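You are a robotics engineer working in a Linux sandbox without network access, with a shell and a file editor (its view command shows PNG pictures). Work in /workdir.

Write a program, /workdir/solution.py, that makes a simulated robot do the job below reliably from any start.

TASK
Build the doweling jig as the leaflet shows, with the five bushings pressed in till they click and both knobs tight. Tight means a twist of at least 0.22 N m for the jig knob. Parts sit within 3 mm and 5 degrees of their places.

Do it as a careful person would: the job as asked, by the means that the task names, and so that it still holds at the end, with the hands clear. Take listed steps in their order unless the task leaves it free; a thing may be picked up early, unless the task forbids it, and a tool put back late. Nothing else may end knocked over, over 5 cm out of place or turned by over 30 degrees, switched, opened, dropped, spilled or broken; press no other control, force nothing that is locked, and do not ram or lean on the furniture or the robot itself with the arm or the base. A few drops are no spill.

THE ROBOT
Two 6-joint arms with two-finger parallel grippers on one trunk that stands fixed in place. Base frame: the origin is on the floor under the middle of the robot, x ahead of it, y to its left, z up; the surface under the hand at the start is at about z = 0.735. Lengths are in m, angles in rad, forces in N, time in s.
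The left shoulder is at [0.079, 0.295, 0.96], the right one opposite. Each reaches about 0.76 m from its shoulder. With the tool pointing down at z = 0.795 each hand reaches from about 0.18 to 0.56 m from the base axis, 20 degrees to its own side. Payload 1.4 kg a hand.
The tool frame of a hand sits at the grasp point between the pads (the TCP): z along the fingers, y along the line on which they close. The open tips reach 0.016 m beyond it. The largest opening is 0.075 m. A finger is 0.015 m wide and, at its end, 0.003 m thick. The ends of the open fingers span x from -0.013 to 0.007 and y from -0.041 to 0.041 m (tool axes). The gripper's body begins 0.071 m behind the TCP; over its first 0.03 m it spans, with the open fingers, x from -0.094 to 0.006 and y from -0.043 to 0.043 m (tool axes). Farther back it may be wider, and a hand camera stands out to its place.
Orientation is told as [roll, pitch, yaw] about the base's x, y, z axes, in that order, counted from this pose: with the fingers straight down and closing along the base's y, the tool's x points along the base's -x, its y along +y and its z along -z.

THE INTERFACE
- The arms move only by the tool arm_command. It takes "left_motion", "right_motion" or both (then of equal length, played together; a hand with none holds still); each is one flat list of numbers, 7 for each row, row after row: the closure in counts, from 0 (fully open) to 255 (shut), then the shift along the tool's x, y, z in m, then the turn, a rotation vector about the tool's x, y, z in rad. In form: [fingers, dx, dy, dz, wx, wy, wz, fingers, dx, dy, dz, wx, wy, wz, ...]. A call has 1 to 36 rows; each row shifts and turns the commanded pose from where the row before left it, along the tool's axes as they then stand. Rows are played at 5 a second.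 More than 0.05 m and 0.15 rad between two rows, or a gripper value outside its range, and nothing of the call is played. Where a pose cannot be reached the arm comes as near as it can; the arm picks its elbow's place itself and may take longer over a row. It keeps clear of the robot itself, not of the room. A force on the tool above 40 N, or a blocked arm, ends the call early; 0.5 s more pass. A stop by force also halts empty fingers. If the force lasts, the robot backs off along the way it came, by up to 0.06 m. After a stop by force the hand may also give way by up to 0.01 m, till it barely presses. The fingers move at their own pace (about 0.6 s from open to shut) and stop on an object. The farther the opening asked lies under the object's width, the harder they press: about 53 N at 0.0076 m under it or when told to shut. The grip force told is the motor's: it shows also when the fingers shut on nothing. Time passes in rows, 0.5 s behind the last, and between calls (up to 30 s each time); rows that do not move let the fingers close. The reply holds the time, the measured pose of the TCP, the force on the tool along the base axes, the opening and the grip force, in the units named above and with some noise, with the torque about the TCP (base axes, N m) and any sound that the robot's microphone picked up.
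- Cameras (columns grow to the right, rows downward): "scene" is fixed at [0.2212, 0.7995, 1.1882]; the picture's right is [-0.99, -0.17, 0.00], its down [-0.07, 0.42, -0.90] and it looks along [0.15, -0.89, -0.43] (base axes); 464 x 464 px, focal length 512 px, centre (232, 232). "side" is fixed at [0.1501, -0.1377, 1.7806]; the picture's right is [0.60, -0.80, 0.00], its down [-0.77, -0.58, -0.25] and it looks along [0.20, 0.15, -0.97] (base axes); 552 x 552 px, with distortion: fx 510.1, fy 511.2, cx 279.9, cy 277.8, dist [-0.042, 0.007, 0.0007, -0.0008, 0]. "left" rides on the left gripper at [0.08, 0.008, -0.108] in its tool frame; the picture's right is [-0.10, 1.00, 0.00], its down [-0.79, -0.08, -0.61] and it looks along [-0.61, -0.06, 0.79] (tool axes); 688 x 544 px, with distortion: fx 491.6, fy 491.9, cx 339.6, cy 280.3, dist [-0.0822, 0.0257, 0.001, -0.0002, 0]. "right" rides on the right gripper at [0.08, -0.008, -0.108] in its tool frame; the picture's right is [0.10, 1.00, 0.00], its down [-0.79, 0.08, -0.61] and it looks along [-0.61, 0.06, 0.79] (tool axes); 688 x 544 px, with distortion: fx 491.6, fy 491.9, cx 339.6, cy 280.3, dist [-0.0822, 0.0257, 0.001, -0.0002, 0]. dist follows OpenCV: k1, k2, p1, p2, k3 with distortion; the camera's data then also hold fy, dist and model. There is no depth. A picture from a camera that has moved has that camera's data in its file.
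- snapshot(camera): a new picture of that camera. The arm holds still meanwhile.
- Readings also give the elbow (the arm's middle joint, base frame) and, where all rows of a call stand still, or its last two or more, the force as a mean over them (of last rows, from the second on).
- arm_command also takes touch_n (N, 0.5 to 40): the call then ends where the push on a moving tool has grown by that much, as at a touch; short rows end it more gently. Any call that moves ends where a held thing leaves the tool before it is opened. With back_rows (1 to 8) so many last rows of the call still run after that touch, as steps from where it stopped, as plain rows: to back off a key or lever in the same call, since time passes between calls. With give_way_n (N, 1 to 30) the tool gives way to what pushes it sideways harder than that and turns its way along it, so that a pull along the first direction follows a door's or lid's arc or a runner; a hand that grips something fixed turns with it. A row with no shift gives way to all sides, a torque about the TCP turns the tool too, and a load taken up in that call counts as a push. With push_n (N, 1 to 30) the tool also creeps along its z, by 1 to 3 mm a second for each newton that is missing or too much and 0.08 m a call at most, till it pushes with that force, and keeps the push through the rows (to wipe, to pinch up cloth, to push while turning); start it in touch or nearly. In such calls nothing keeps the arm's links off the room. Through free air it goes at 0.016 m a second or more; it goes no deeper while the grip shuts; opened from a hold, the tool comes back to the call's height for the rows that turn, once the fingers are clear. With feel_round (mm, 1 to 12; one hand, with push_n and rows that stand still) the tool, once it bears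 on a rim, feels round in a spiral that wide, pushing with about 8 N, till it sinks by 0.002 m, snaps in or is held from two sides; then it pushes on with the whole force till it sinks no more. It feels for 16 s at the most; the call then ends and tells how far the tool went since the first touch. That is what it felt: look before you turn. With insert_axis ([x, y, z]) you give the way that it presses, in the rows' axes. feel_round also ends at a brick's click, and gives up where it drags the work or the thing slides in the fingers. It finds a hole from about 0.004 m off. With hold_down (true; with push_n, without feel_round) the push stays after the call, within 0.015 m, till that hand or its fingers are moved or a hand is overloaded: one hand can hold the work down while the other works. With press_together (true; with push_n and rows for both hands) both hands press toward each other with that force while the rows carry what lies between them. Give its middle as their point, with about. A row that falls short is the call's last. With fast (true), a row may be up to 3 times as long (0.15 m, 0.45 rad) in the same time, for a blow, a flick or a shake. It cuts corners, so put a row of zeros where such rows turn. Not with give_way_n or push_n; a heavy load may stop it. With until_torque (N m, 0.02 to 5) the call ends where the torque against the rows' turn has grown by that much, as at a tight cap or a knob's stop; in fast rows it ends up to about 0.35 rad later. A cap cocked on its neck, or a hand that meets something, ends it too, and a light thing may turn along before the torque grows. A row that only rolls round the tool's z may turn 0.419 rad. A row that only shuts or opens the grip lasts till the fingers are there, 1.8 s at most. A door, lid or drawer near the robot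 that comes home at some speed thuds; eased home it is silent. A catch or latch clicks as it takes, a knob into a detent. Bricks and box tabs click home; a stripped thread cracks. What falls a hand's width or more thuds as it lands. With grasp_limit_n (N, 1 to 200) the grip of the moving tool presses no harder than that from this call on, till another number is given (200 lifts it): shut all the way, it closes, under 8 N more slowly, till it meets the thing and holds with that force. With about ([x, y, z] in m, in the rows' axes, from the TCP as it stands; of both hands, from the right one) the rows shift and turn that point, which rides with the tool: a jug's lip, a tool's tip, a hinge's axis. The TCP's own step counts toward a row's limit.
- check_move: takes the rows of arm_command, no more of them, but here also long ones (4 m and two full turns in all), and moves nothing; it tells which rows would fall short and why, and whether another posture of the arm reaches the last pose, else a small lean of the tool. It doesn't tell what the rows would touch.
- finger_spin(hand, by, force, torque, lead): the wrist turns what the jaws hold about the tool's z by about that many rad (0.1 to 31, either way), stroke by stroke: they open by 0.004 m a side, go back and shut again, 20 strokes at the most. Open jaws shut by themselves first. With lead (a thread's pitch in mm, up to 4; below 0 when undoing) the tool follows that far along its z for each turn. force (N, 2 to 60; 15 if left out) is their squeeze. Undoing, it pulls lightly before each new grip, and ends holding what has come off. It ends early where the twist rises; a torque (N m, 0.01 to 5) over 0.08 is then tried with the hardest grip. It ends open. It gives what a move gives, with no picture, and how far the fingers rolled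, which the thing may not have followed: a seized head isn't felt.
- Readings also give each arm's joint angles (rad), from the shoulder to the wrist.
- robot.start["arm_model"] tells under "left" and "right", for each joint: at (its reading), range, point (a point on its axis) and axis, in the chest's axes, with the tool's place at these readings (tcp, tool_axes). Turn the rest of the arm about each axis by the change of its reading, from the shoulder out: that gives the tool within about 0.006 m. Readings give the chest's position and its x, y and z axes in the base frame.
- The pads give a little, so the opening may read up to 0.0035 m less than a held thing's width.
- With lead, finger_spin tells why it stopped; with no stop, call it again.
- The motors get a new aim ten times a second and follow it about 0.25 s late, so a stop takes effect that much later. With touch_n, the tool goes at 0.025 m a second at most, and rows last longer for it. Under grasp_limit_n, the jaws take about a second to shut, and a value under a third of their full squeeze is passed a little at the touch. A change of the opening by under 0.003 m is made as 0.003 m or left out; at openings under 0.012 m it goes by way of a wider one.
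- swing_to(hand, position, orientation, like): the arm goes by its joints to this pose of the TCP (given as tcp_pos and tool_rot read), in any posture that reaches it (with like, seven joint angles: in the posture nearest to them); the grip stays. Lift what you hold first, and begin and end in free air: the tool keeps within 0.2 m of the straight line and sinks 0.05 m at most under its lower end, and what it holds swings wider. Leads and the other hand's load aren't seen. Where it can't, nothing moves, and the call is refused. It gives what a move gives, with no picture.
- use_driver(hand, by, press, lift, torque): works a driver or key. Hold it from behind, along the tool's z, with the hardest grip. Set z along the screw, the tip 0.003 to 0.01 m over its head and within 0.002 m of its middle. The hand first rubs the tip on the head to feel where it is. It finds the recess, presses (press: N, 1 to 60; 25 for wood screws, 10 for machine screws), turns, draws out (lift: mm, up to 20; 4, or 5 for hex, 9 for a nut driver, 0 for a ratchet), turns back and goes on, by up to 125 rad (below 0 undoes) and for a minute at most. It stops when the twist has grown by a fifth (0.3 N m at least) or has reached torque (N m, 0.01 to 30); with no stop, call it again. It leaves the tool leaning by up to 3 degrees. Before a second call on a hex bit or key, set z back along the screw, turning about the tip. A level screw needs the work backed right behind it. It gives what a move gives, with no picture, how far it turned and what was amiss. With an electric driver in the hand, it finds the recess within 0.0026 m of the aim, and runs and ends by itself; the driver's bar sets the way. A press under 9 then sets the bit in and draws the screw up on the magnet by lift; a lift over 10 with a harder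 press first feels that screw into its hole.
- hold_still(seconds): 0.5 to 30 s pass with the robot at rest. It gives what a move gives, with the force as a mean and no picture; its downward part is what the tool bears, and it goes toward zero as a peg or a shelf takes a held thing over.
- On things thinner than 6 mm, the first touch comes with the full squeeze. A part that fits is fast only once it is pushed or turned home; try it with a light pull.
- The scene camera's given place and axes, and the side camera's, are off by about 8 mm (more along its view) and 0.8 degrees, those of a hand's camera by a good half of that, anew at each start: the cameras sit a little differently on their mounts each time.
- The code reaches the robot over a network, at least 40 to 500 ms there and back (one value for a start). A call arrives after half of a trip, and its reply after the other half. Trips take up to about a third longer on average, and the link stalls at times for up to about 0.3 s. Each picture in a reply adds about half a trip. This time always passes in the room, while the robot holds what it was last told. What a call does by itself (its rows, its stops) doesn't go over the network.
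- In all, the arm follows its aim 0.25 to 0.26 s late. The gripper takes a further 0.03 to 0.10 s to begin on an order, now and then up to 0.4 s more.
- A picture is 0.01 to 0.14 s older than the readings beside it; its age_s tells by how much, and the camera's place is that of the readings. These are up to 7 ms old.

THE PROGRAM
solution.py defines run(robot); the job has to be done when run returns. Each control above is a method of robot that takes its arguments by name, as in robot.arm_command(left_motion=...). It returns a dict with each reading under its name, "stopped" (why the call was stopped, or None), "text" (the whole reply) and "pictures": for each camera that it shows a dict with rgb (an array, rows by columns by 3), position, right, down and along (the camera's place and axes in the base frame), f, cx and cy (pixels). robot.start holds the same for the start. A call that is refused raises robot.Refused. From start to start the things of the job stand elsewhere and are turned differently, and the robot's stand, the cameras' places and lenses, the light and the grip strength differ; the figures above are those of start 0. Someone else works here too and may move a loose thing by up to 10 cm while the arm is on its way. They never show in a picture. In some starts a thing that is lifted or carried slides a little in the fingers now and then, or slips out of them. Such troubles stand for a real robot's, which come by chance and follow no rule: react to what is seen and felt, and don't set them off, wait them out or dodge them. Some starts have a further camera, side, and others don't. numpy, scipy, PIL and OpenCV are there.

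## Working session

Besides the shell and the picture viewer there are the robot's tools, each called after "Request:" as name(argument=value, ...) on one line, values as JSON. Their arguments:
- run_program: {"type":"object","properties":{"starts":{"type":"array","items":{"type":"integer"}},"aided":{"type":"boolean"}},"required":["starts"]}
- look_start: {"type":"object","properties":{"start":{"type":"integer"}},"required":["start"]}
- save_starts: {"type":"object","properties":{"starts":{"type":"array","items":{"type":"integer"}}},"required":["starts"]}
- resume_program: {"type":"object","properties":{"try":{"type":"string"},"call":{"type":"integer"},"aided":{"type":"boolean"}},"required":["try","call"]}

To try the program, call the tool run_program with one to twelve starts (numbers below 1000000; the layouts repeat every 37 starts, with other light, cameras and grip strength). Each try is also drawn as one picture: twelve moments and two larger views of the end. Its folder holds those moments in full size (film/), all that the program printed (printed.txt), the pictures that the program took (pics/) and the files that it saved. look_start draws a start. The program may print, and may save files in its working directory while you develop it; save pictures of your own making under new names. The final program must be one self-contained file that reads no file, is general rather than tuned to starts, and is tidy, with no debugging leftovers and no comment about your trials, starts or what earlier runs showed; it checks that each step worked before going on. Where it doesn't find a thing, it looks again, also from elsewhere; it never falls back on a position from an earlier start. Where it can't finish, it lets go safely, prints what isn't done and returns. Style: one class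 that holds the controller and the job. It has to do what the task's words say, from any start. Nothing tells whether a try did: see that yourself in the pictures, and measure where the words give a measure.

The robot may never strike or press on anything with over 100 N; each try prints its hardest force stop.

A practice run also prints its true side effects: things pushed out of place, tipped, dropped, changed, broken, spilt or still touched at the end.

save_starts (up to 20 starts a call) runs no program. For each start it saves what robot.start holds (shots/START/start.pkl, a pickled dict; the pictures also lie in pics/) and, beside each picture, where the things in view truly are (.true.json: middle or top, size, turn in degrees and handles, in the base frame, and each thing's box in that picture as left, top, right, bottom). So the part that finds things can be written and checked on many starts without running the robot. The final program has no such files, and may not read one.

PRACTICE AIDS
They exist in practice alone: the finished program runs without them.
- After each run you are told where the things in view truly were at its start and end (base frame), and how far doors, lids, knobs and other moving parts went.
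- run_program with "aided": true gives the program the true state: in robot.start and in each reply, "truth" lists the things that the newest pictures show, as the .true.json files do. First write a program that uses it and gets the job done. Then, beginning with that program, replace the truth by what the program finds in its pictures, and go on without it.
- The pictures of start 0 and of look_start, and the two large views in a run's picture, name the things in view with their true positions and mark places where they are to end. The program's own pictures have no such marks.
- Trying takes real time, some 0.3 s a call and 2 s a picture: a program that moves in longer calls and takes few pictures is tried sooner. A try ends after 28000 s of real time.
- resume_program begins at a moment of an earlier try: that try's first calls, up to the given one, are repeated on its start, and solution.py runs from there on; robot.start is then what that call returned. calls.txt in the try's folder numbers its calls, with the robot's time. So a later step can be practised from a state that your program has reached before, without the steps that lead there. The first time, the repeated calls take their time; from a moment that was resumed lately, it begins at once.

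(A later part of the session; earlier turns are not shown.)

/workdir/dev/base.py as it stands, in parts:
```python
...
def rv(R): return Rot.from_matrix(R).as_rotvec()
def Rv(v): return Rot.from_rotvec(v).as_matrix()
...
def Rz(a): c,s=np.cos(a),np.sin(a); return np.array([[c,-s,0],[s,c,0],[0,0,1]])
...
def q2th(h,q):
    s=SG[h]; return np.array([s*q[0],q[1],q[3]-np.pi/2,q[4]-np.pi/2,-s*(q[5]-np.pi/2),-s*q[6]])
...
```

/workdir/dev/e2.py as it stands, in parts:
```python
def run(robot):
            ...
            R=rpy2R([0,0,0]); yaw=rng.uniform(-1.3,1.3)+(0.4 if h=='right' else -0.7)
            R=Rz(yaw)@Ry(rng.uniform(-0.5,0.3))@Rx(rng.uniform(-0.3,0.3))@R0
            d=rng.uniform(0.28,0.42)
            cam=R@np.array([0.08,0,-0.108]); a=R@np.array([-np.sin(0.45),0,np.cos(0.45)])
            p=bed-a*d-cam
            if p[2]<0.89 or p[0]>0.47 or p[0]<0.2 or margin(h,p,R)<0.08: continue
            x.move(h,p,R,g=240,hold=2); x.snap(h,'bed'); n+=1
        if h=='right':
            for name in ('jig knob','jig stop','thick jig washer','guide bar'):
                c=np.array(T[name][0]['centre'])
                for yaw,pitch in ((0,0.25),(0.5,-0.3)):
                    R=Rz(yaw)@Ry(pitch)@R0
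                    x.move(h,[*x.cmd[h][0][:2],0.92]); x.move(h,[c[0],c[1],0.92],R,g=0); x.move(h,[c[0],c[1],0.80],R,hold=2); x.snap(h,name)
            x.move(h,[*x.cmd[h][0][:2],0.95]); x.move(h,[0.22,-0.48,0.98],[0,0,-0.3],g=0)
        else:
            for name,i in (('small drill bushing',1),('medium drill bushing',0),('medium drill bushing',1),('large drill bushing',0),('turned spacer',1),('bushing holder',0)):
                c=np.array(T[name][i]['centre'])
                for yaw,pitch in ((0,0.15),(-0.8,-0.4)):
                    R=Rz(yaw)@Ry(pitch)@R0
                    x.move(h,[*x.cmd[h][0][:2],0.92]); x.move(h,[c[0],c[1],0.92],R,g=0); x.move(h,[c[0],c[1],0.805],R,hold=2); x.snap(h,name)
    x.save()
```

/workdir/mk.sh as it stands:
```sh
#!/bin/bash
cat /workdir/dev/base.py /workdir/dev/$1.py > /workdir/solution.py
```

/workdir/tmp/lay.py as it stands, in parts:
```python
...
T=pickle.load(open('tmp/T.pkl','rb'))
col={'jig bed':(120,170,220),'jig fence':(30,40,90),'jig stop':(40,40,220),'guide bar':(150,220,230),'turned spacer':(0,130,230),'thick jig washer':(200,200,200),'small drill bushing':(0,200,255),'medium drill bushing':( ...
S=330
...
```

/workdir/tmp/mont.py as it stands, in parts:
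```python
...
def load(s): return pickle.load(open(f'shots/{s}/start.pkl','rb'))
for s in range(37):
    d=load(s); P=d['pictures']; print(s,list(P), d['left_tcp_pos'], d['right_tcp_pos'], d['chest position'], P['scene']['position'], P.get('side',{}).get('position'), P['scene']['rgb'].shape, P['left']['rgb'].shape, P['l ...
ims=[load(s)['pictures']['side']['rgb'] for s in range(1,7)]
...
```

View /workdir/tmp/m.png

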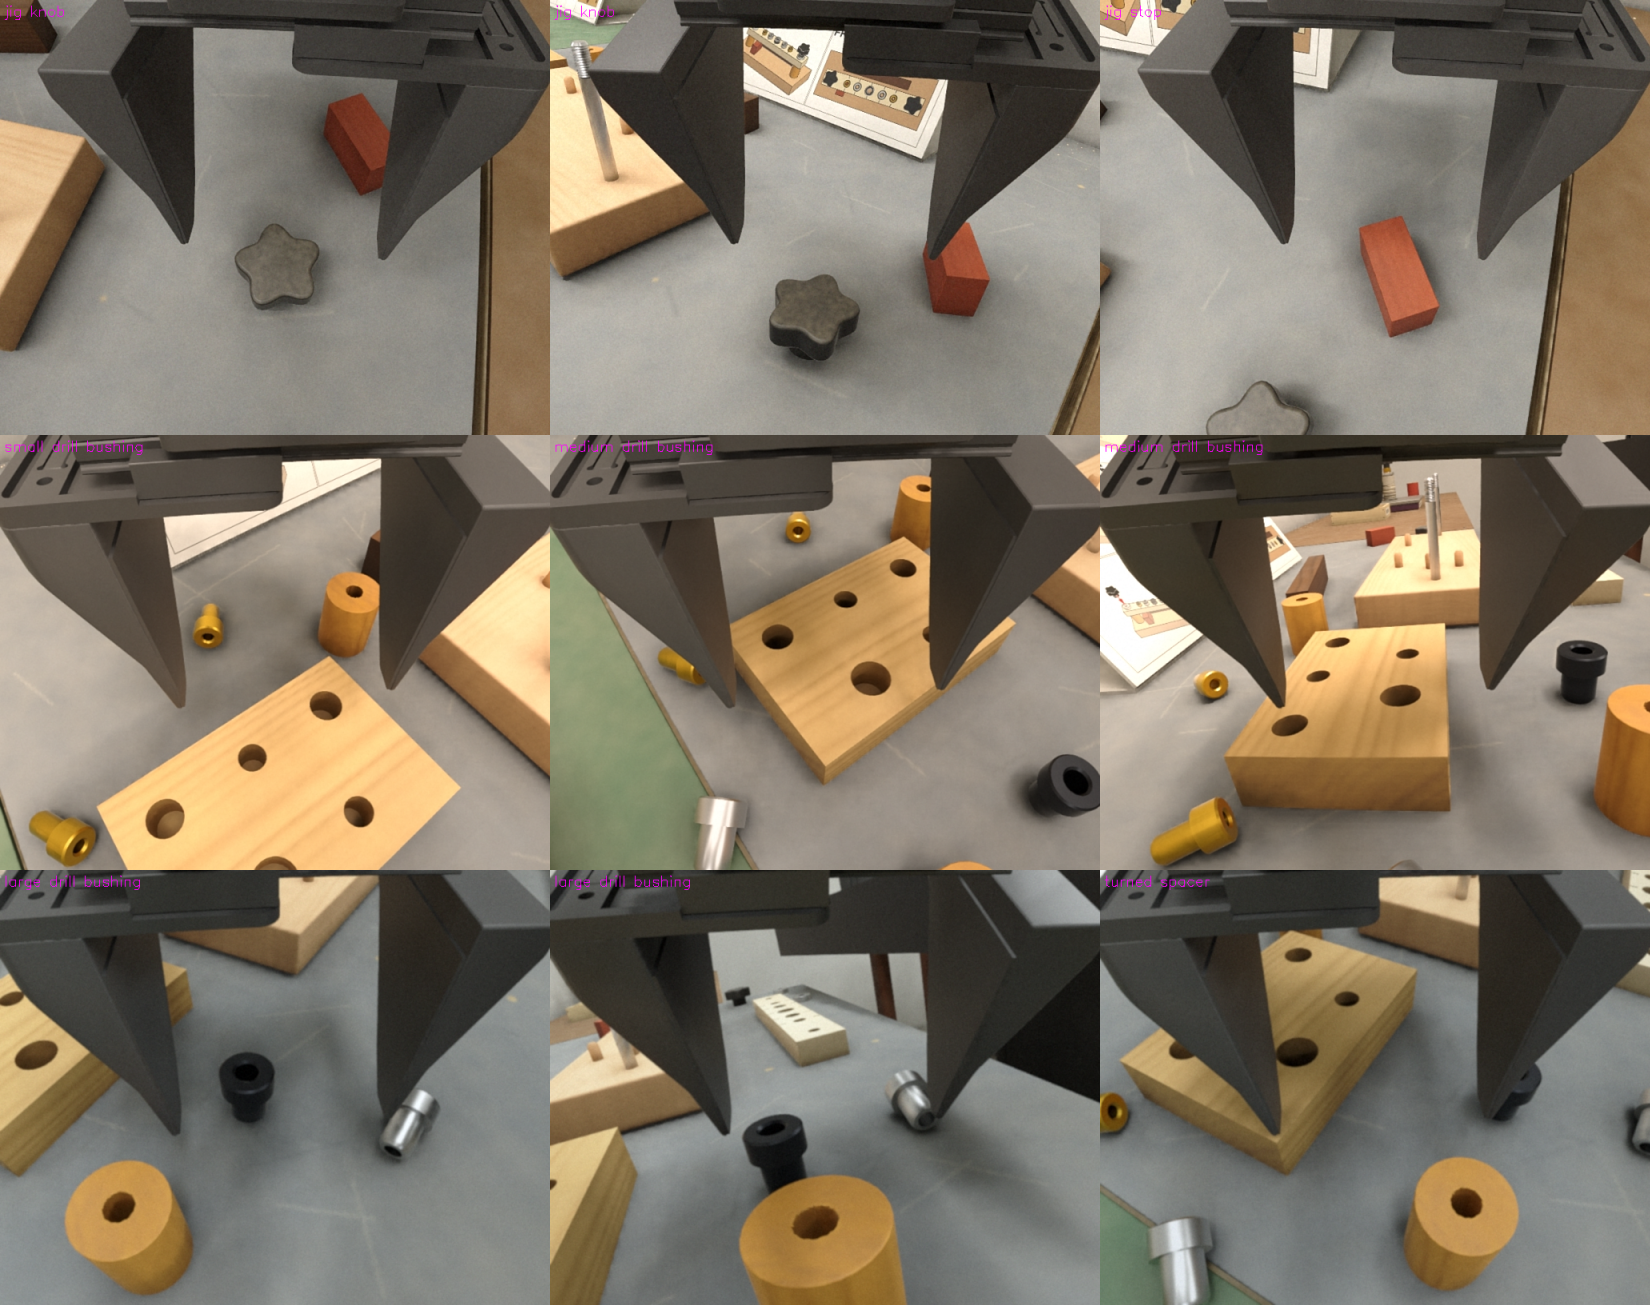

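View /workdir/tmp/a.png

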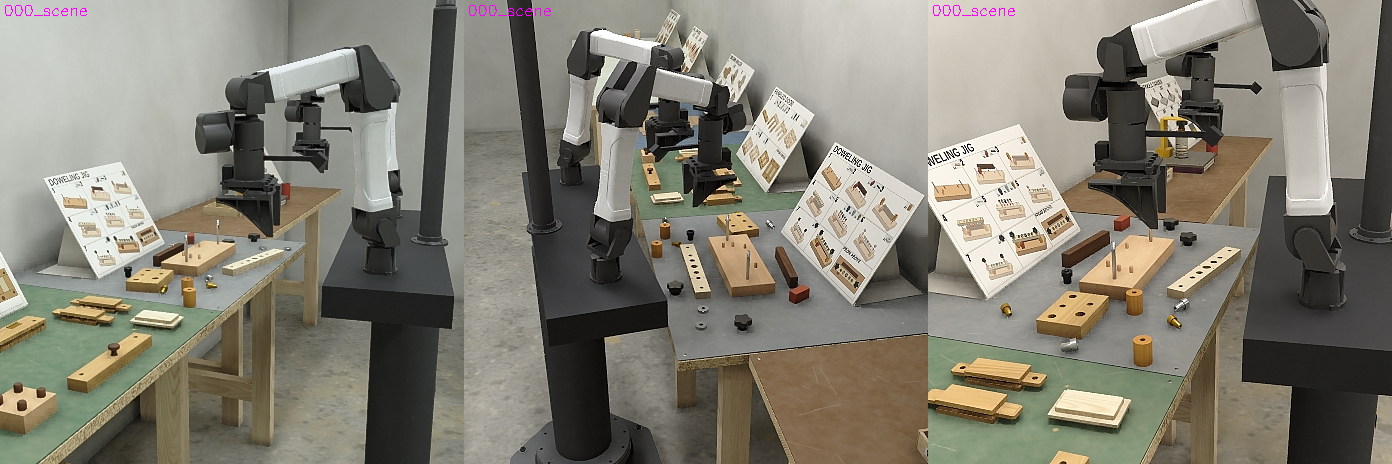

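```bash
cd /workdir; cat > tmp/t.py <<'E'
import pickle,cv2,numpy as np
L=pickle.load(open('runs/005_start6/log.pkl','rb'))
ims=[]
for i in [1,3,7,9,12,23]:
    l=L[i]
    im=l['pic']['rgb'][::-1,::-1,::-1].copy(); cv2.putText(im,str(i),(5,20),0,0.6,(255,0,255)); ims.append(cv2.resize(im,None,fx=0.8,fy=0.8,interpolation=cv2.INTER_AREA))
cv2.imwrite('tmp/m.png',np.vstack([np.hstack(ims[i:i+3]) for i in (0,3)]))
E
python3 tmp/t.py
```

```text
(no output)
```

View /workdir/tmp/m.png

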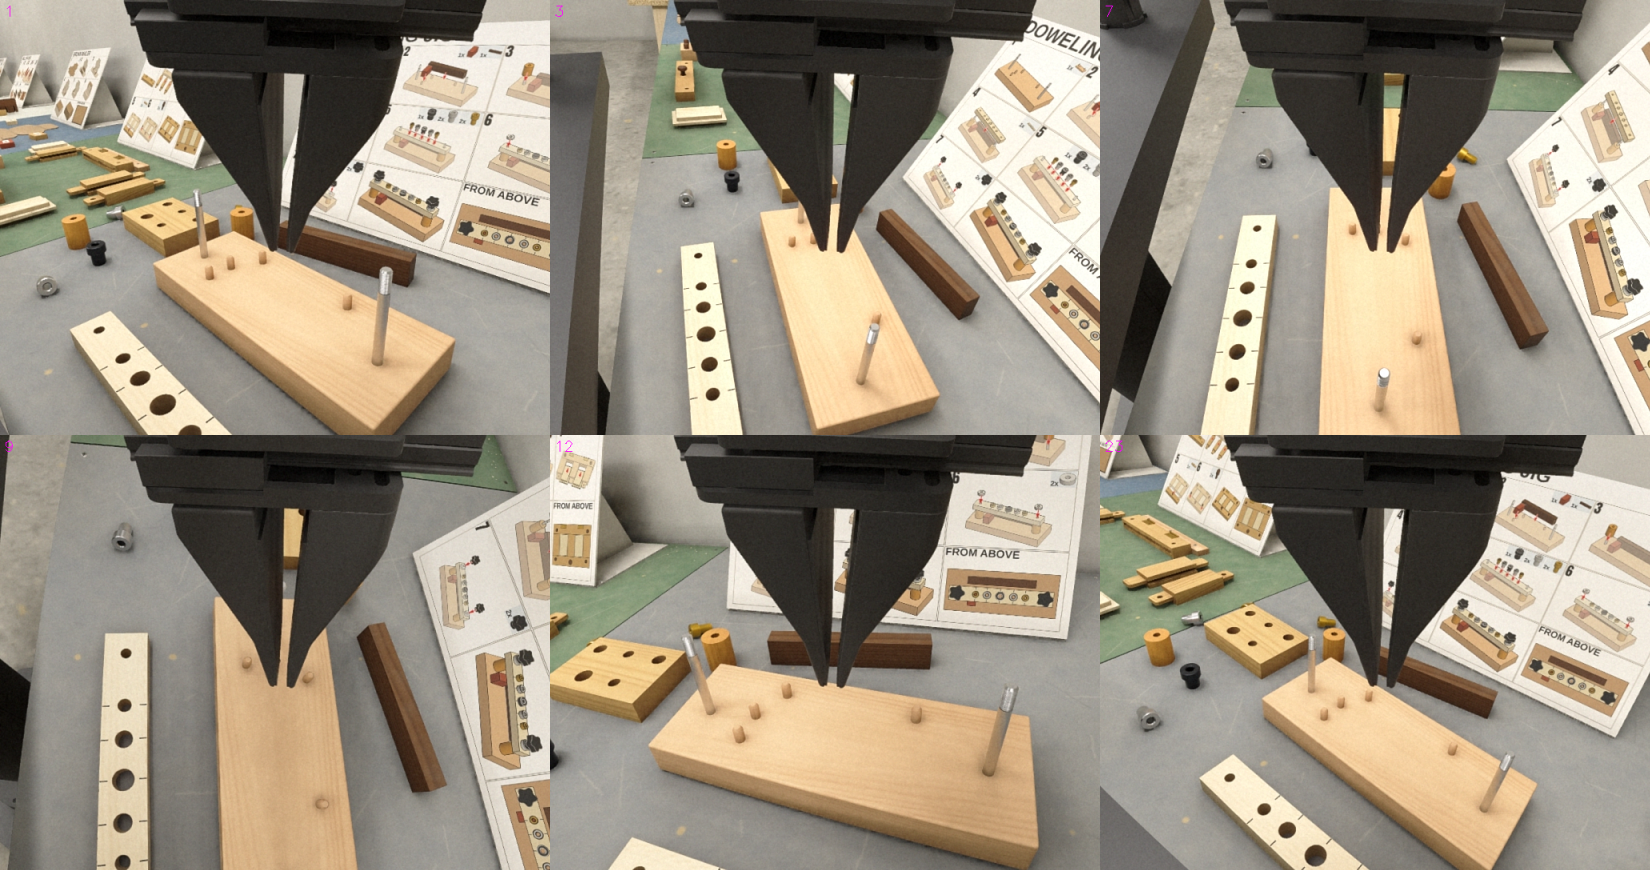

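```bash
cd /workdir; cat > dev/vis0.py <<'E'
import sys; sys.path.insert(0,'/workdir/dev')
from base import *
MM=1e-3
def box(lx,ly,z0,z1): return ('box',lx/2*MM,ly/2*MM,z0*MM,z1*MM)
def cyl(x,y,d,z0,z1): return ('cyl',x*MM,y*MM,d/2*MM,z0*MM,z1*MM)
def hole(x,y,d,z,up=1): return ('hole',x*MM,y*MM,d/2*MM,z*MM,up)
def outline(shape,eye,step):
    P,T,I=[],[],[]
    for k,s in enumerate(shape):
        n0=sum(len(p) for p in P)
        if s[0]=='box':
            lo=np.array([-s[1],-s[2],s[3]]); hi=np.array([s[1],s[2],s[4]])
            for a in range(3):
                b,c=(a+1)%3,(a+2)%3
                n=max(2,int((hi[a]-lo[a])/step))
                for vb,fb in((lo[b],eye[b]<lo[b]),(hi[b],eye[b]>hi[b])):
                    for vc,fc in((lo[c],eye[c]<lo[c]),(hi[c],eye[c]>hi[c])):
                        if fb or fc:
                            p=np.zeros((n,3)); p[:,a]=lo[a]+(np.arange(n)+.5)/n*(hi[a]-lo[a]); p[:,b]=vb; p[:,c]=vc
                            P.append(p); T.append(np.tile(np.eye(3)[a],(n,1)))
        else:
            x,y,r=s[1:4]; n=max(12,int(2*np.pi*r/step*1.5)); a=np.arange(n)*2*np.pi/n
            u=np.c_[np.cos(a),np.sin(a),0*a]; t=np.c_[-np.sin(a),np.cos(a),0*a]; e=eye-[x,y,0]
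            if s[0]=='hole':
                if (eye[2]-s[4])*s[5]>0: P.append(u*r+[x,y,s[4]]); T.append(t)
            else:
                side=u@e>r
                for z,cap in((s[4],eye[2]<s[4]),(s[5],eye[2]>s[5])):
                    m=side|cap; P.append(u[m]*r+[x,y,z]); T.append(t[m])
                d=np.hypot(e[0],e[1])
                if d>r*1.2:
                    n=max(2,int((s[5]-s[4])/step*1.5)); z=s[4]+(np.arange(n)+.5)/n*(s[5]-s[4])
                    for b in np.arctan2(e[1],e[0])+np.array([-1,1])*np.arccos(r/d):
                        P.append(np.c_[0*z+x+r*np.cos(b),0*z+y+r*np.sin(b),z]); T.append(np.tile([0,0,1.],(n,1)))
        I+= [k]*(sum(len(p) for p in P)-n0)
    return np.vstack(P),np.vstack(T),np.array(I)
def hidden(shape,P,eye,g=-0.0004):
    D=eye-P; out=np.zeros(len(P),bool); D=np.where(abs(D)<1e-9,1e-9,D)
    for s in shape:
        if s[0]=='box':
            a=(np.array([-s[1]-g,-s[2]-g,s[3]-g])-P)/D; b=(np.array([s[1]+g,s[2]+g,s[4]+g])-P)/D
            t0=np.minimum(a,b).max(1); t1=np.maximum(a,b).min(1)
        elif s[0]=='cyl':
            a=(s[4]-g-P[:,2])/D[:,2]; b=(s[5]+g-P[:,2])/D[:,2]
            o=P[:,:2]-s[1:3]; A=(D[:,:2]**2).sum(1); B=(o*D[:,:2]).sum(1); C=(o*o).sum(1)-(s[3]+g)**2
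            q=np.sqrt(np.maximum(B*B-A*C,0))
            t0=np.maximum(np.minimum(a,b),(-B-q)/A); t1=np.minimum(np.maximum(a,b),(-B+q)/A)
        else: continue
        out|=(np.minimum(t1,1)>np.maximum(t0,0)+1e-7)
    return out
class View:
    def __init__(s,pic):
        s.K=np.array([[pic['f'],0,pic['cx']],[0,pic.get('fy',pic['f']),pic['cy']],[0,0,1]])
        s.rgb=cv2.undistort(pic['rgb'],s.K,np.array(pic['dist'],float))
        s.f=cv2.GaussianBlur(np.log(s.rgb.astype(np.float32)+12),(0,0),0.7)
        s.C=np.array(pic['position']); R=np.array([pic['right'],pic['down'],pic['along']]).T
        s.R=Rot.from_matrix(R).as_matrix(); s.free=np.ones(s.rgb.shape[:2],bool)
    def px(s,P,C=None,R=None):
        c=(P-(s.C if C is None else C))@(s.R if R is None else R)
        return c[...,:2]/c[...,2:]*[s.K[0,0],s.K[1,1]]+s.K[:2,2]
    def ok(s,uv,m=4):
        H,W=s.free.shape; i=np.round(uv).astype(int)
        return (i[:,0]>=m)&(i[:,0]<W-m)&(i[:,1]>=m)&(i[:,1]<H-m)&s.free[i[:,1].clip(0,H-1),i[:,0].clip(0,W-1)]
    def edges(s,uv,n,rng):
        k=np.arange(-rng-1.5,rng+1.6,0.5); t=np.c_[-n[:,1],n[:,0]]; prof=0
        for o in(-1.5,0,1.5):
            g=(uv[:,None]+k[None,:,None]*n[:,None]+o*t[:,None]).astype(np.float32)
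            prof=prof+cv2.remap(s.f,g[...,0],g[...,1],cv2.INTER_LINEAR,borderMode=cv2.BORDER_REPLICATE)/3
        d=prof[:,2:]-prof[:,:-2]; k=k[1:-1]; m=d.mean(2,keepdims=True)
        mag=np.sqrt(m[...,0]**2+3*((d-m)**2).sum(2))
        pk=(mag[:,1:-1]>=mag[:,:-2])&(mag[:,1:-1]>=mag[:,2:])
        sc=np.where(pk,np.sqrt(mag[:,1:-1])*np.exp(-0.5*(k[1:-1]/rng)**2),0); j=sc.argmax(1)+1; r=np.arange(len(j))
        a,b,c=mag[r,j-1],mag[r,j],mag[r,j+1]
        off=k[j]+0.25*(a-c)/np.minimum(a-2*b+c,-1e-9)
        return np.where(pk.any(1),off,0),np.where(pk.any(1),b,0)
    def response(s,blur):
        gx=cv2.Sobel(s.f,cv2.CV_32F,1,0)/8; gy=cv2.Sobel(s.f,cv2.CV_32F,0,1)/8; out=[]
        def mag(d): m=d.mean(2,keepdims=True); return np.sqrt(m[...,0]**2+3*((d-m)**2).sum(2))
        for a in np.arange(8)*np.pi/8:
            r=np.maximum(mag(gx*np.float32(np.cos(a))+gy*np.float32(np.sin(a)))-mag(-gx*np.float32(np.sin(a))+gy*np.float32(np.cos(a))),0)
            out.append(cv2.GaussianBlur(np.minimum(r/0.05,1)*s.free,(0,0),blur))
        return np.array(out)
def samples(v,objs,step=0.004):
    out=[]
    for i,(sh,p,R) in enumerate(objs):
        P,T,I=outline(sh,R.T@(v.C-p),step); W=P@R.T+p; TW=T@R.T
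        m=(W-v.C)@v.R[:,2]>0.05
        m&=v.ok(np.nan_to_num(v.px(W)).clip(-1e4,1e4))
        for sh2,p2,R2 in objs: m&=~hidden(sh2,(W-p2)@R2,R2.T@(v.C-p2))
        out.append((P[m],W[m],TW[m],np.full(m.sum(),i),I[m]))
    P,W,TW,O,I=[np.concatenate(a) for a in zip(*out)]
    uv=v.px(W); t=v.px(W+TW*1e-4)-uv; t/=np.linalg.norm(t,axis=1,keepdims=True)+1e-12
    return P,W,uv,np.c_[-t[:,1],t[:,0]],O,I
def jac(v,W,n):
    c=(W-v.C)@v.R; f=v.K[0,0]
    g=np.c_[n*f/c[:,2:],-(n*c[:,:2]).sum(1)*f/c[:,2]**2]
    return g@v.R.T
def draw(v,objs,sc=2,step=0.002):
    im=cv2.resize(v.rgb,None,fx=sc,fy=sc,interpolation=cv2.INTER_CUBIC)[...,::-1].copy()
    for u in samples(v,objs,step)[2]:
        cv2.circle(im,tuple(np.round((u+0.5)*sc-0.5).astype(int)),0,(255,0,0),-1)
    return im[::-1,::-1].copy()
E
cat > tmp/cal1.py <<'E'
import sys; sys.path.insert(0,'dev')
from vis0 import *
run=sys.argv[1]
L=pickle.load(open(f'runs/{run}/log.pkl','rb'))
SH={'jig bed':[box(280,110,0,26)],'jig fence':[box(170,20,0,32)],'jig stop':[box(22,48,0,28)],'guide bar':[box(260,38,0,20)],'bushing holder':[box(124,84,0,26)],'turned spacer':[cyl(0,0,30,0,40)]}
objs=[(SH[t['name']],np.array([*t['centre'][:2],0.735]),Rz(np.radians(t['yaw']))) for t in L[0]['truth'] if t['name'] in SH]
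res=[];ims=[]
for i,l in enumerate(L):
    if l['tag']!='bed': continue
    v=View(l['pic']); C0,Rc=v.C.copy(),v.R.copy()
    m=np.zeros(v.free.shape,np.uint8); cv2.fillPoly(m,[np.array([[290,205],[390,205],[520,400],[640,544],[40,544],[160,400]])],1); v.free=m==0
    rs=v.response(2.5); best=(0,)
    for a in np.radians(np.arange(-6,7,1.5)):
        v.R=Rc@Rz(a); P,W,uv,n,O,I=samples(v,objs,0.008); b=np.round(np.arctan2(n[:,1],n[:,0])/(np.pi/8)).astype(int)%8
        d=np.stack(np.meshgrid(np.arange(-75,76,3),np.arange(-75,76,3)),-1).reshape(-1,2)
        q=np.round(uv[None]+d[:,None]).astype(int); s=rs[b[None],q[...,1].clip(0,543),q[...,0].clip(0,687)].mean(1)
        if s.max()>best[0]: best=(s.max(),a,d[s.argmax()])
    v.R=Rc@Rz(best[1])@Rv([best[2][1]/560,-best[2][0]/560,0])
    for rng in (14,14,10,10,8,6,6,4,4,3,2,2):
        P,W,uv,n,O,I=samples(v,objs); off,mag=v.edges(uv,n,rng); g=jac(v,W,n)
        J=-np.c_[g,np.cross(W-v.C,g)]; w0=np.minimum(mag/0.06,1)*np.where(P[:,2]<1e-4,0.2,1); d=np.zeros(6)
        for it in range(4):
            w=w0/(1+((off-J@d)/(rng/3))**2); d=np.linalg.solve(J.T@(J*w[:,None])+np.diag([1e4]*3+[1e3]*3),J.T@(w*off))
        v.C=v.C+d[:3]; v.R=Rv(d[3:])@v.R
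    print(i,l['hand'],round(best[0],2),'dC',((v.C-C0)*1000).round(1),'dR',np.degrees(rv(v.R@Rc.T)).round(2),'inl',round((abs(off)<1).mean(),2),'q',np.round(q2th(l['hand'],l['q']),2))
    res.append((i,v.C,v.R,v.free))
    if i in(1,12,23,40): ims.append(draw(v,objs,1.2))
cv2.imwrite('tmp/m.png',np.vstack([np.hstack(ims[:2]),np.hstack(ims[2:])]))
pickle.dump((res,objs),open(f'tmp/cal_{run}.pkl','wb'))
E
python3 tmp/cal1.py 005_start6
```

```text
0 right 0.53 dC [-11.7   1.9  -0.1] dR [-1.02 -3.09  1.45] inl 0.68 q [ 0.37 -0.12  0.53 -0.63  0.11 -0.45]
1 right 0.54 dC [-5.1  9.   9.8] dR [-3.22 -1.66  0.59] inl 0.54 q [ 0.06 -0.44  0.88 -0.81  0.35  0.44]
2 right 0.38 dC [-20.2  12.1  -7.2] dR [-0.09 -5.05  1.67] inl 0.62 q [ 0.7   0.47 -0.1  -0.25 -0.23 -1.28]
3 right 0.64 dC [-6.3  1.5  8. ] dR [-1.48 -2.87  1.56] inl 0.78 q [ 0.05 -0.19  0.37 -0.34  0.22  0.98]
4 right 0.54 dC [-3.4  1.3 13.8] dR [-0.65 -2.78  1.59] inl 0.91 q [ 0.49  0.41 -0.08 -0.28 -0.06  1.1 ]
5 right 0.54 dC [-16.7  -2.   -1.5] dR [ 0.52 -4.5   2.37] inl 0.64 q [ 0.29  0.65 -0.3  -0.14  0.2  -0.75]
6 right 0.42 dC [-5.5  4.4  5.9] dR [ 0.8  -1.51  1.67] inl 0.56 q [ 0.54  0.37  0.1  -0.46 -0.08 -1.33]
7 right 0.62 dC [-5.2 -2.5 12.5] dR [-1.07 -2.87  1.67] inl 0.9 q [ 0.26  0.15  0.05 -0.23  0.08  1.02]
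8 right 0.64 dC [-8.2 -6.  10.5] dR [-1.13 -3.16  1.27] inl 0.8 q [ 0.22 -0.26  0.59 -0.6   0.14  1.02]
9 right 0.69 dC [-0.8 22.   8.7] dR [ 0.06 -1.53  1.7 ] inl 0.85 q [ 0.74  0.45 -0.18 -0.11 -0.3   0.46]
10 right 0.54 dC [-3.  -3.  12.5] dR [-1.03 -2.97  1.64] inl 0.86 q [ 0.31  0.32  0.19 -0.54  0.16  1.11]
11 right 0.6 dC [-6.7 -6.1  8. ] dR [-1.38 -3.03  1.57] inl 0.77 q [ 0.15  0.09  0.46 -0.68  0.31  0.68]
12 right 0.47 dC [-15.5  -9.8 -11.7] dR [ 0.73 -5.09  2.06] inl 0.66 q [ 0.45 -0.06  0.6  -0.81  0.02 -0.36]
13 right 0.45 dC [-11.7  11.    1.7] dR [ 0.   -1.89  0.64] inl 0.62 q [ 0.98 -0.2   0.75 -0.79 -0.46 -0.83]
14 right 0.62 dC [-7.8 -6.8  7.7] dR [-1.24 -3.17  1.74] inl 0.81 q [ 0.1   0.17  0.13 -0.28  0.26  0.72]
15 right 0.6 dC [-6.2 -6.1 10.1] dR [-0.99 -3.09  1.18] inl 0.8 q [ 0.25  0.15  0.34 -0.59  0.2   0.94]
16 right 0.53 dC [-2.1 -5.1 14.9] dR [-1.69 -3.1   1.56] inl 0.86 q [ 0.2   0.1   0.51 -0.77  0.28  1.44]
17 right 0.54 dC [-18.6  -4.8  -4.9] dR [ 0.39 -4.73  2.42] inl 0.73 q [ 0.33  0.37  0.06 -0.4   0.15 -0.55]
18 right 0.55 dC [-8.7  6.5  3.6] dR [-1.29 -2.36  1.02] inl 0.62 q [ 0.46 -0.05  0.43 -0.56  0.03 -0.37]
19 right 0.48 dC [-9.7 13.2  1.1] dR [-1.08 -1.96  0.95] inl 0.65 q [ 0.76  0.16  0.35 -0.58 -0.3  -0.5 ]
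20 right 0.45 dC [-13.7  15.1  -6.1] dR [-0.82 -3.27  1.21] inl 0.77 q [ 0.83  0.11  0.24 -0.39 -0.27 -0.99]
21 right 0.41 dC [ 8.3 14.6 -0.3] dR [-0.73  1.81  2.15] inl 0.64 q [ 0.62  0.56 -0.2  -0.22 -0.15 -1.33]
22 right 0.52 dC [-1.2  8.9 12.9] dR [-3.58 -0.78  1.03] inl 0.58 q [ 0.03 -0.16  0.71 -0.77  0.41  0.45]
23 right 0.57 dC [ 6.6 -5.6  9.6] dR [0.83 0.22 1.31] inl 0.7 q [ 0.61 -0.34  0.49 -0.4  -0.1  -0.14]
24 right 0.66 dC [-21.7  -2.8  -4.7] dR [-0.03 -5.32  2.36] inl 0.72 q [ 0.21  0.5  -0.2  -0.14  0.28 -0.58]
25 right 0.51 dC [-14.6  -4.1   1.6] dR [-0.12 -3.9   1.13] inl 0.65 q [ 0.44 -0.1   0.47 -0.57 -0.01  0.31]
34 left 0.51 dC [ 6.3 -1.3  3.4] dR [ 4.05 -0.86 -1.78] inl 0.74 q [-0.96  0.57 -0.25 -0.62  0.07 -0.99]
35 left 0.51 dC [  9.6  19.9 -17.3] dR [ 2.54 -0.95 -2.45] inl 0.8 q [-1.04  0.55 -0.51 -0.26  0.03  0.97]
36 left 0.51 dC [  9.5 -10.2   6.2] dR [ 4.53 -0.14 -1.99] inl 0.71 q [-0.87  0.46  0.   -0.84 -0.08 -1.03]
37 left 0.5 dC [ 12.1  22.7 -20.5] dR [ 2.9  -1.36 -2.47] inl 0.68 q [-1.18  0.27 -0.02 -0.6   0.18  1.14]
38 left 0.54 dC [-9.2 -1.3  4.5] dR [ 1.15 -3.26 -1.63] inl 0.65 q [-0.69  0.57 -0.33 -0.48 -0.29 -1.17]
39 left 0.56 dC [10.3  4.3  2.4] dR [ 3.32 -0.58 -1.89] inl 0.81 q [-0.78  0.81 -0.56 -0.44 -0.26 -0.53]
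40 left 0.49 dC [ -1.3   9.4 -19.3] dR [ 4.12 -2.94 -1.45] inl 0.68 q [-1.01  0.52 -0.17 -0.65  0.06  0.93]
41 left 0.47 dC [ -3.2   1.1 -18.6] dR [ 5.04 -1.8  -1.57] inl 0.73 q [-0.92  0.76 -0.52 -0.47 -0.05  1.33]
42 left 0.61 dC [ 6.8  8.2 -9.2] dR [ 4.56 -2.46 -1.79] inl 0.57 q [-1.1   0.27  0.17 -0.81  0.2   0.3 ]
43 left 0.42 dC [13.3 14.9 -8.3] dR [ 4.73  0.18 -2.28] inl 0.74 q [-1.3   0.74 -0.52 -0.35  0.44  1.4 ]
44 left 0.58 dC [  3.   10.7 -14.5] dR [ 4.03 -2.58 -2.39] inl 0.63 q [-1.12  0.37 -0.19 -0.44  0.15  0.68]
45 left 0.56 dC [ 3.6  3.2 -6.5] dR [ 4.37 -1.37 -2.07] inl 0.57 q [-0.82  0.96 -0.81 -0.28 -0.21  0.49]
46 left 0.46 dC [ 10.4  21.  -14.6] dR [ 3.04 -0.63 -2.55] inl 0.66 q [-1.19  0.58 -0.46 -0.33  0.23  1.21]
47 left 0.56 dC [ 3.9  7.5 -4.4] dR [ 3.5  -1.6  -2.06] inl 0.65 q [-0.84  0.48 -0.19 -0.58 -0.15  0.16]
48 left 0.49 dC [ -3.2  -1.3 -18.5] dR [ 5.14 -1.97 -1.35] inl 0.79 q [-0.92  0.8  -0.77 -0.23 -0.08  1.31]
49 left 0.61 dC [ 8.8 -0.9  3.7] dR [ 3.7  -0.39 -2.28] inl 0.81 q [-0.84  0.73 -0.59 -0.32 -0.11 -0.64]
```

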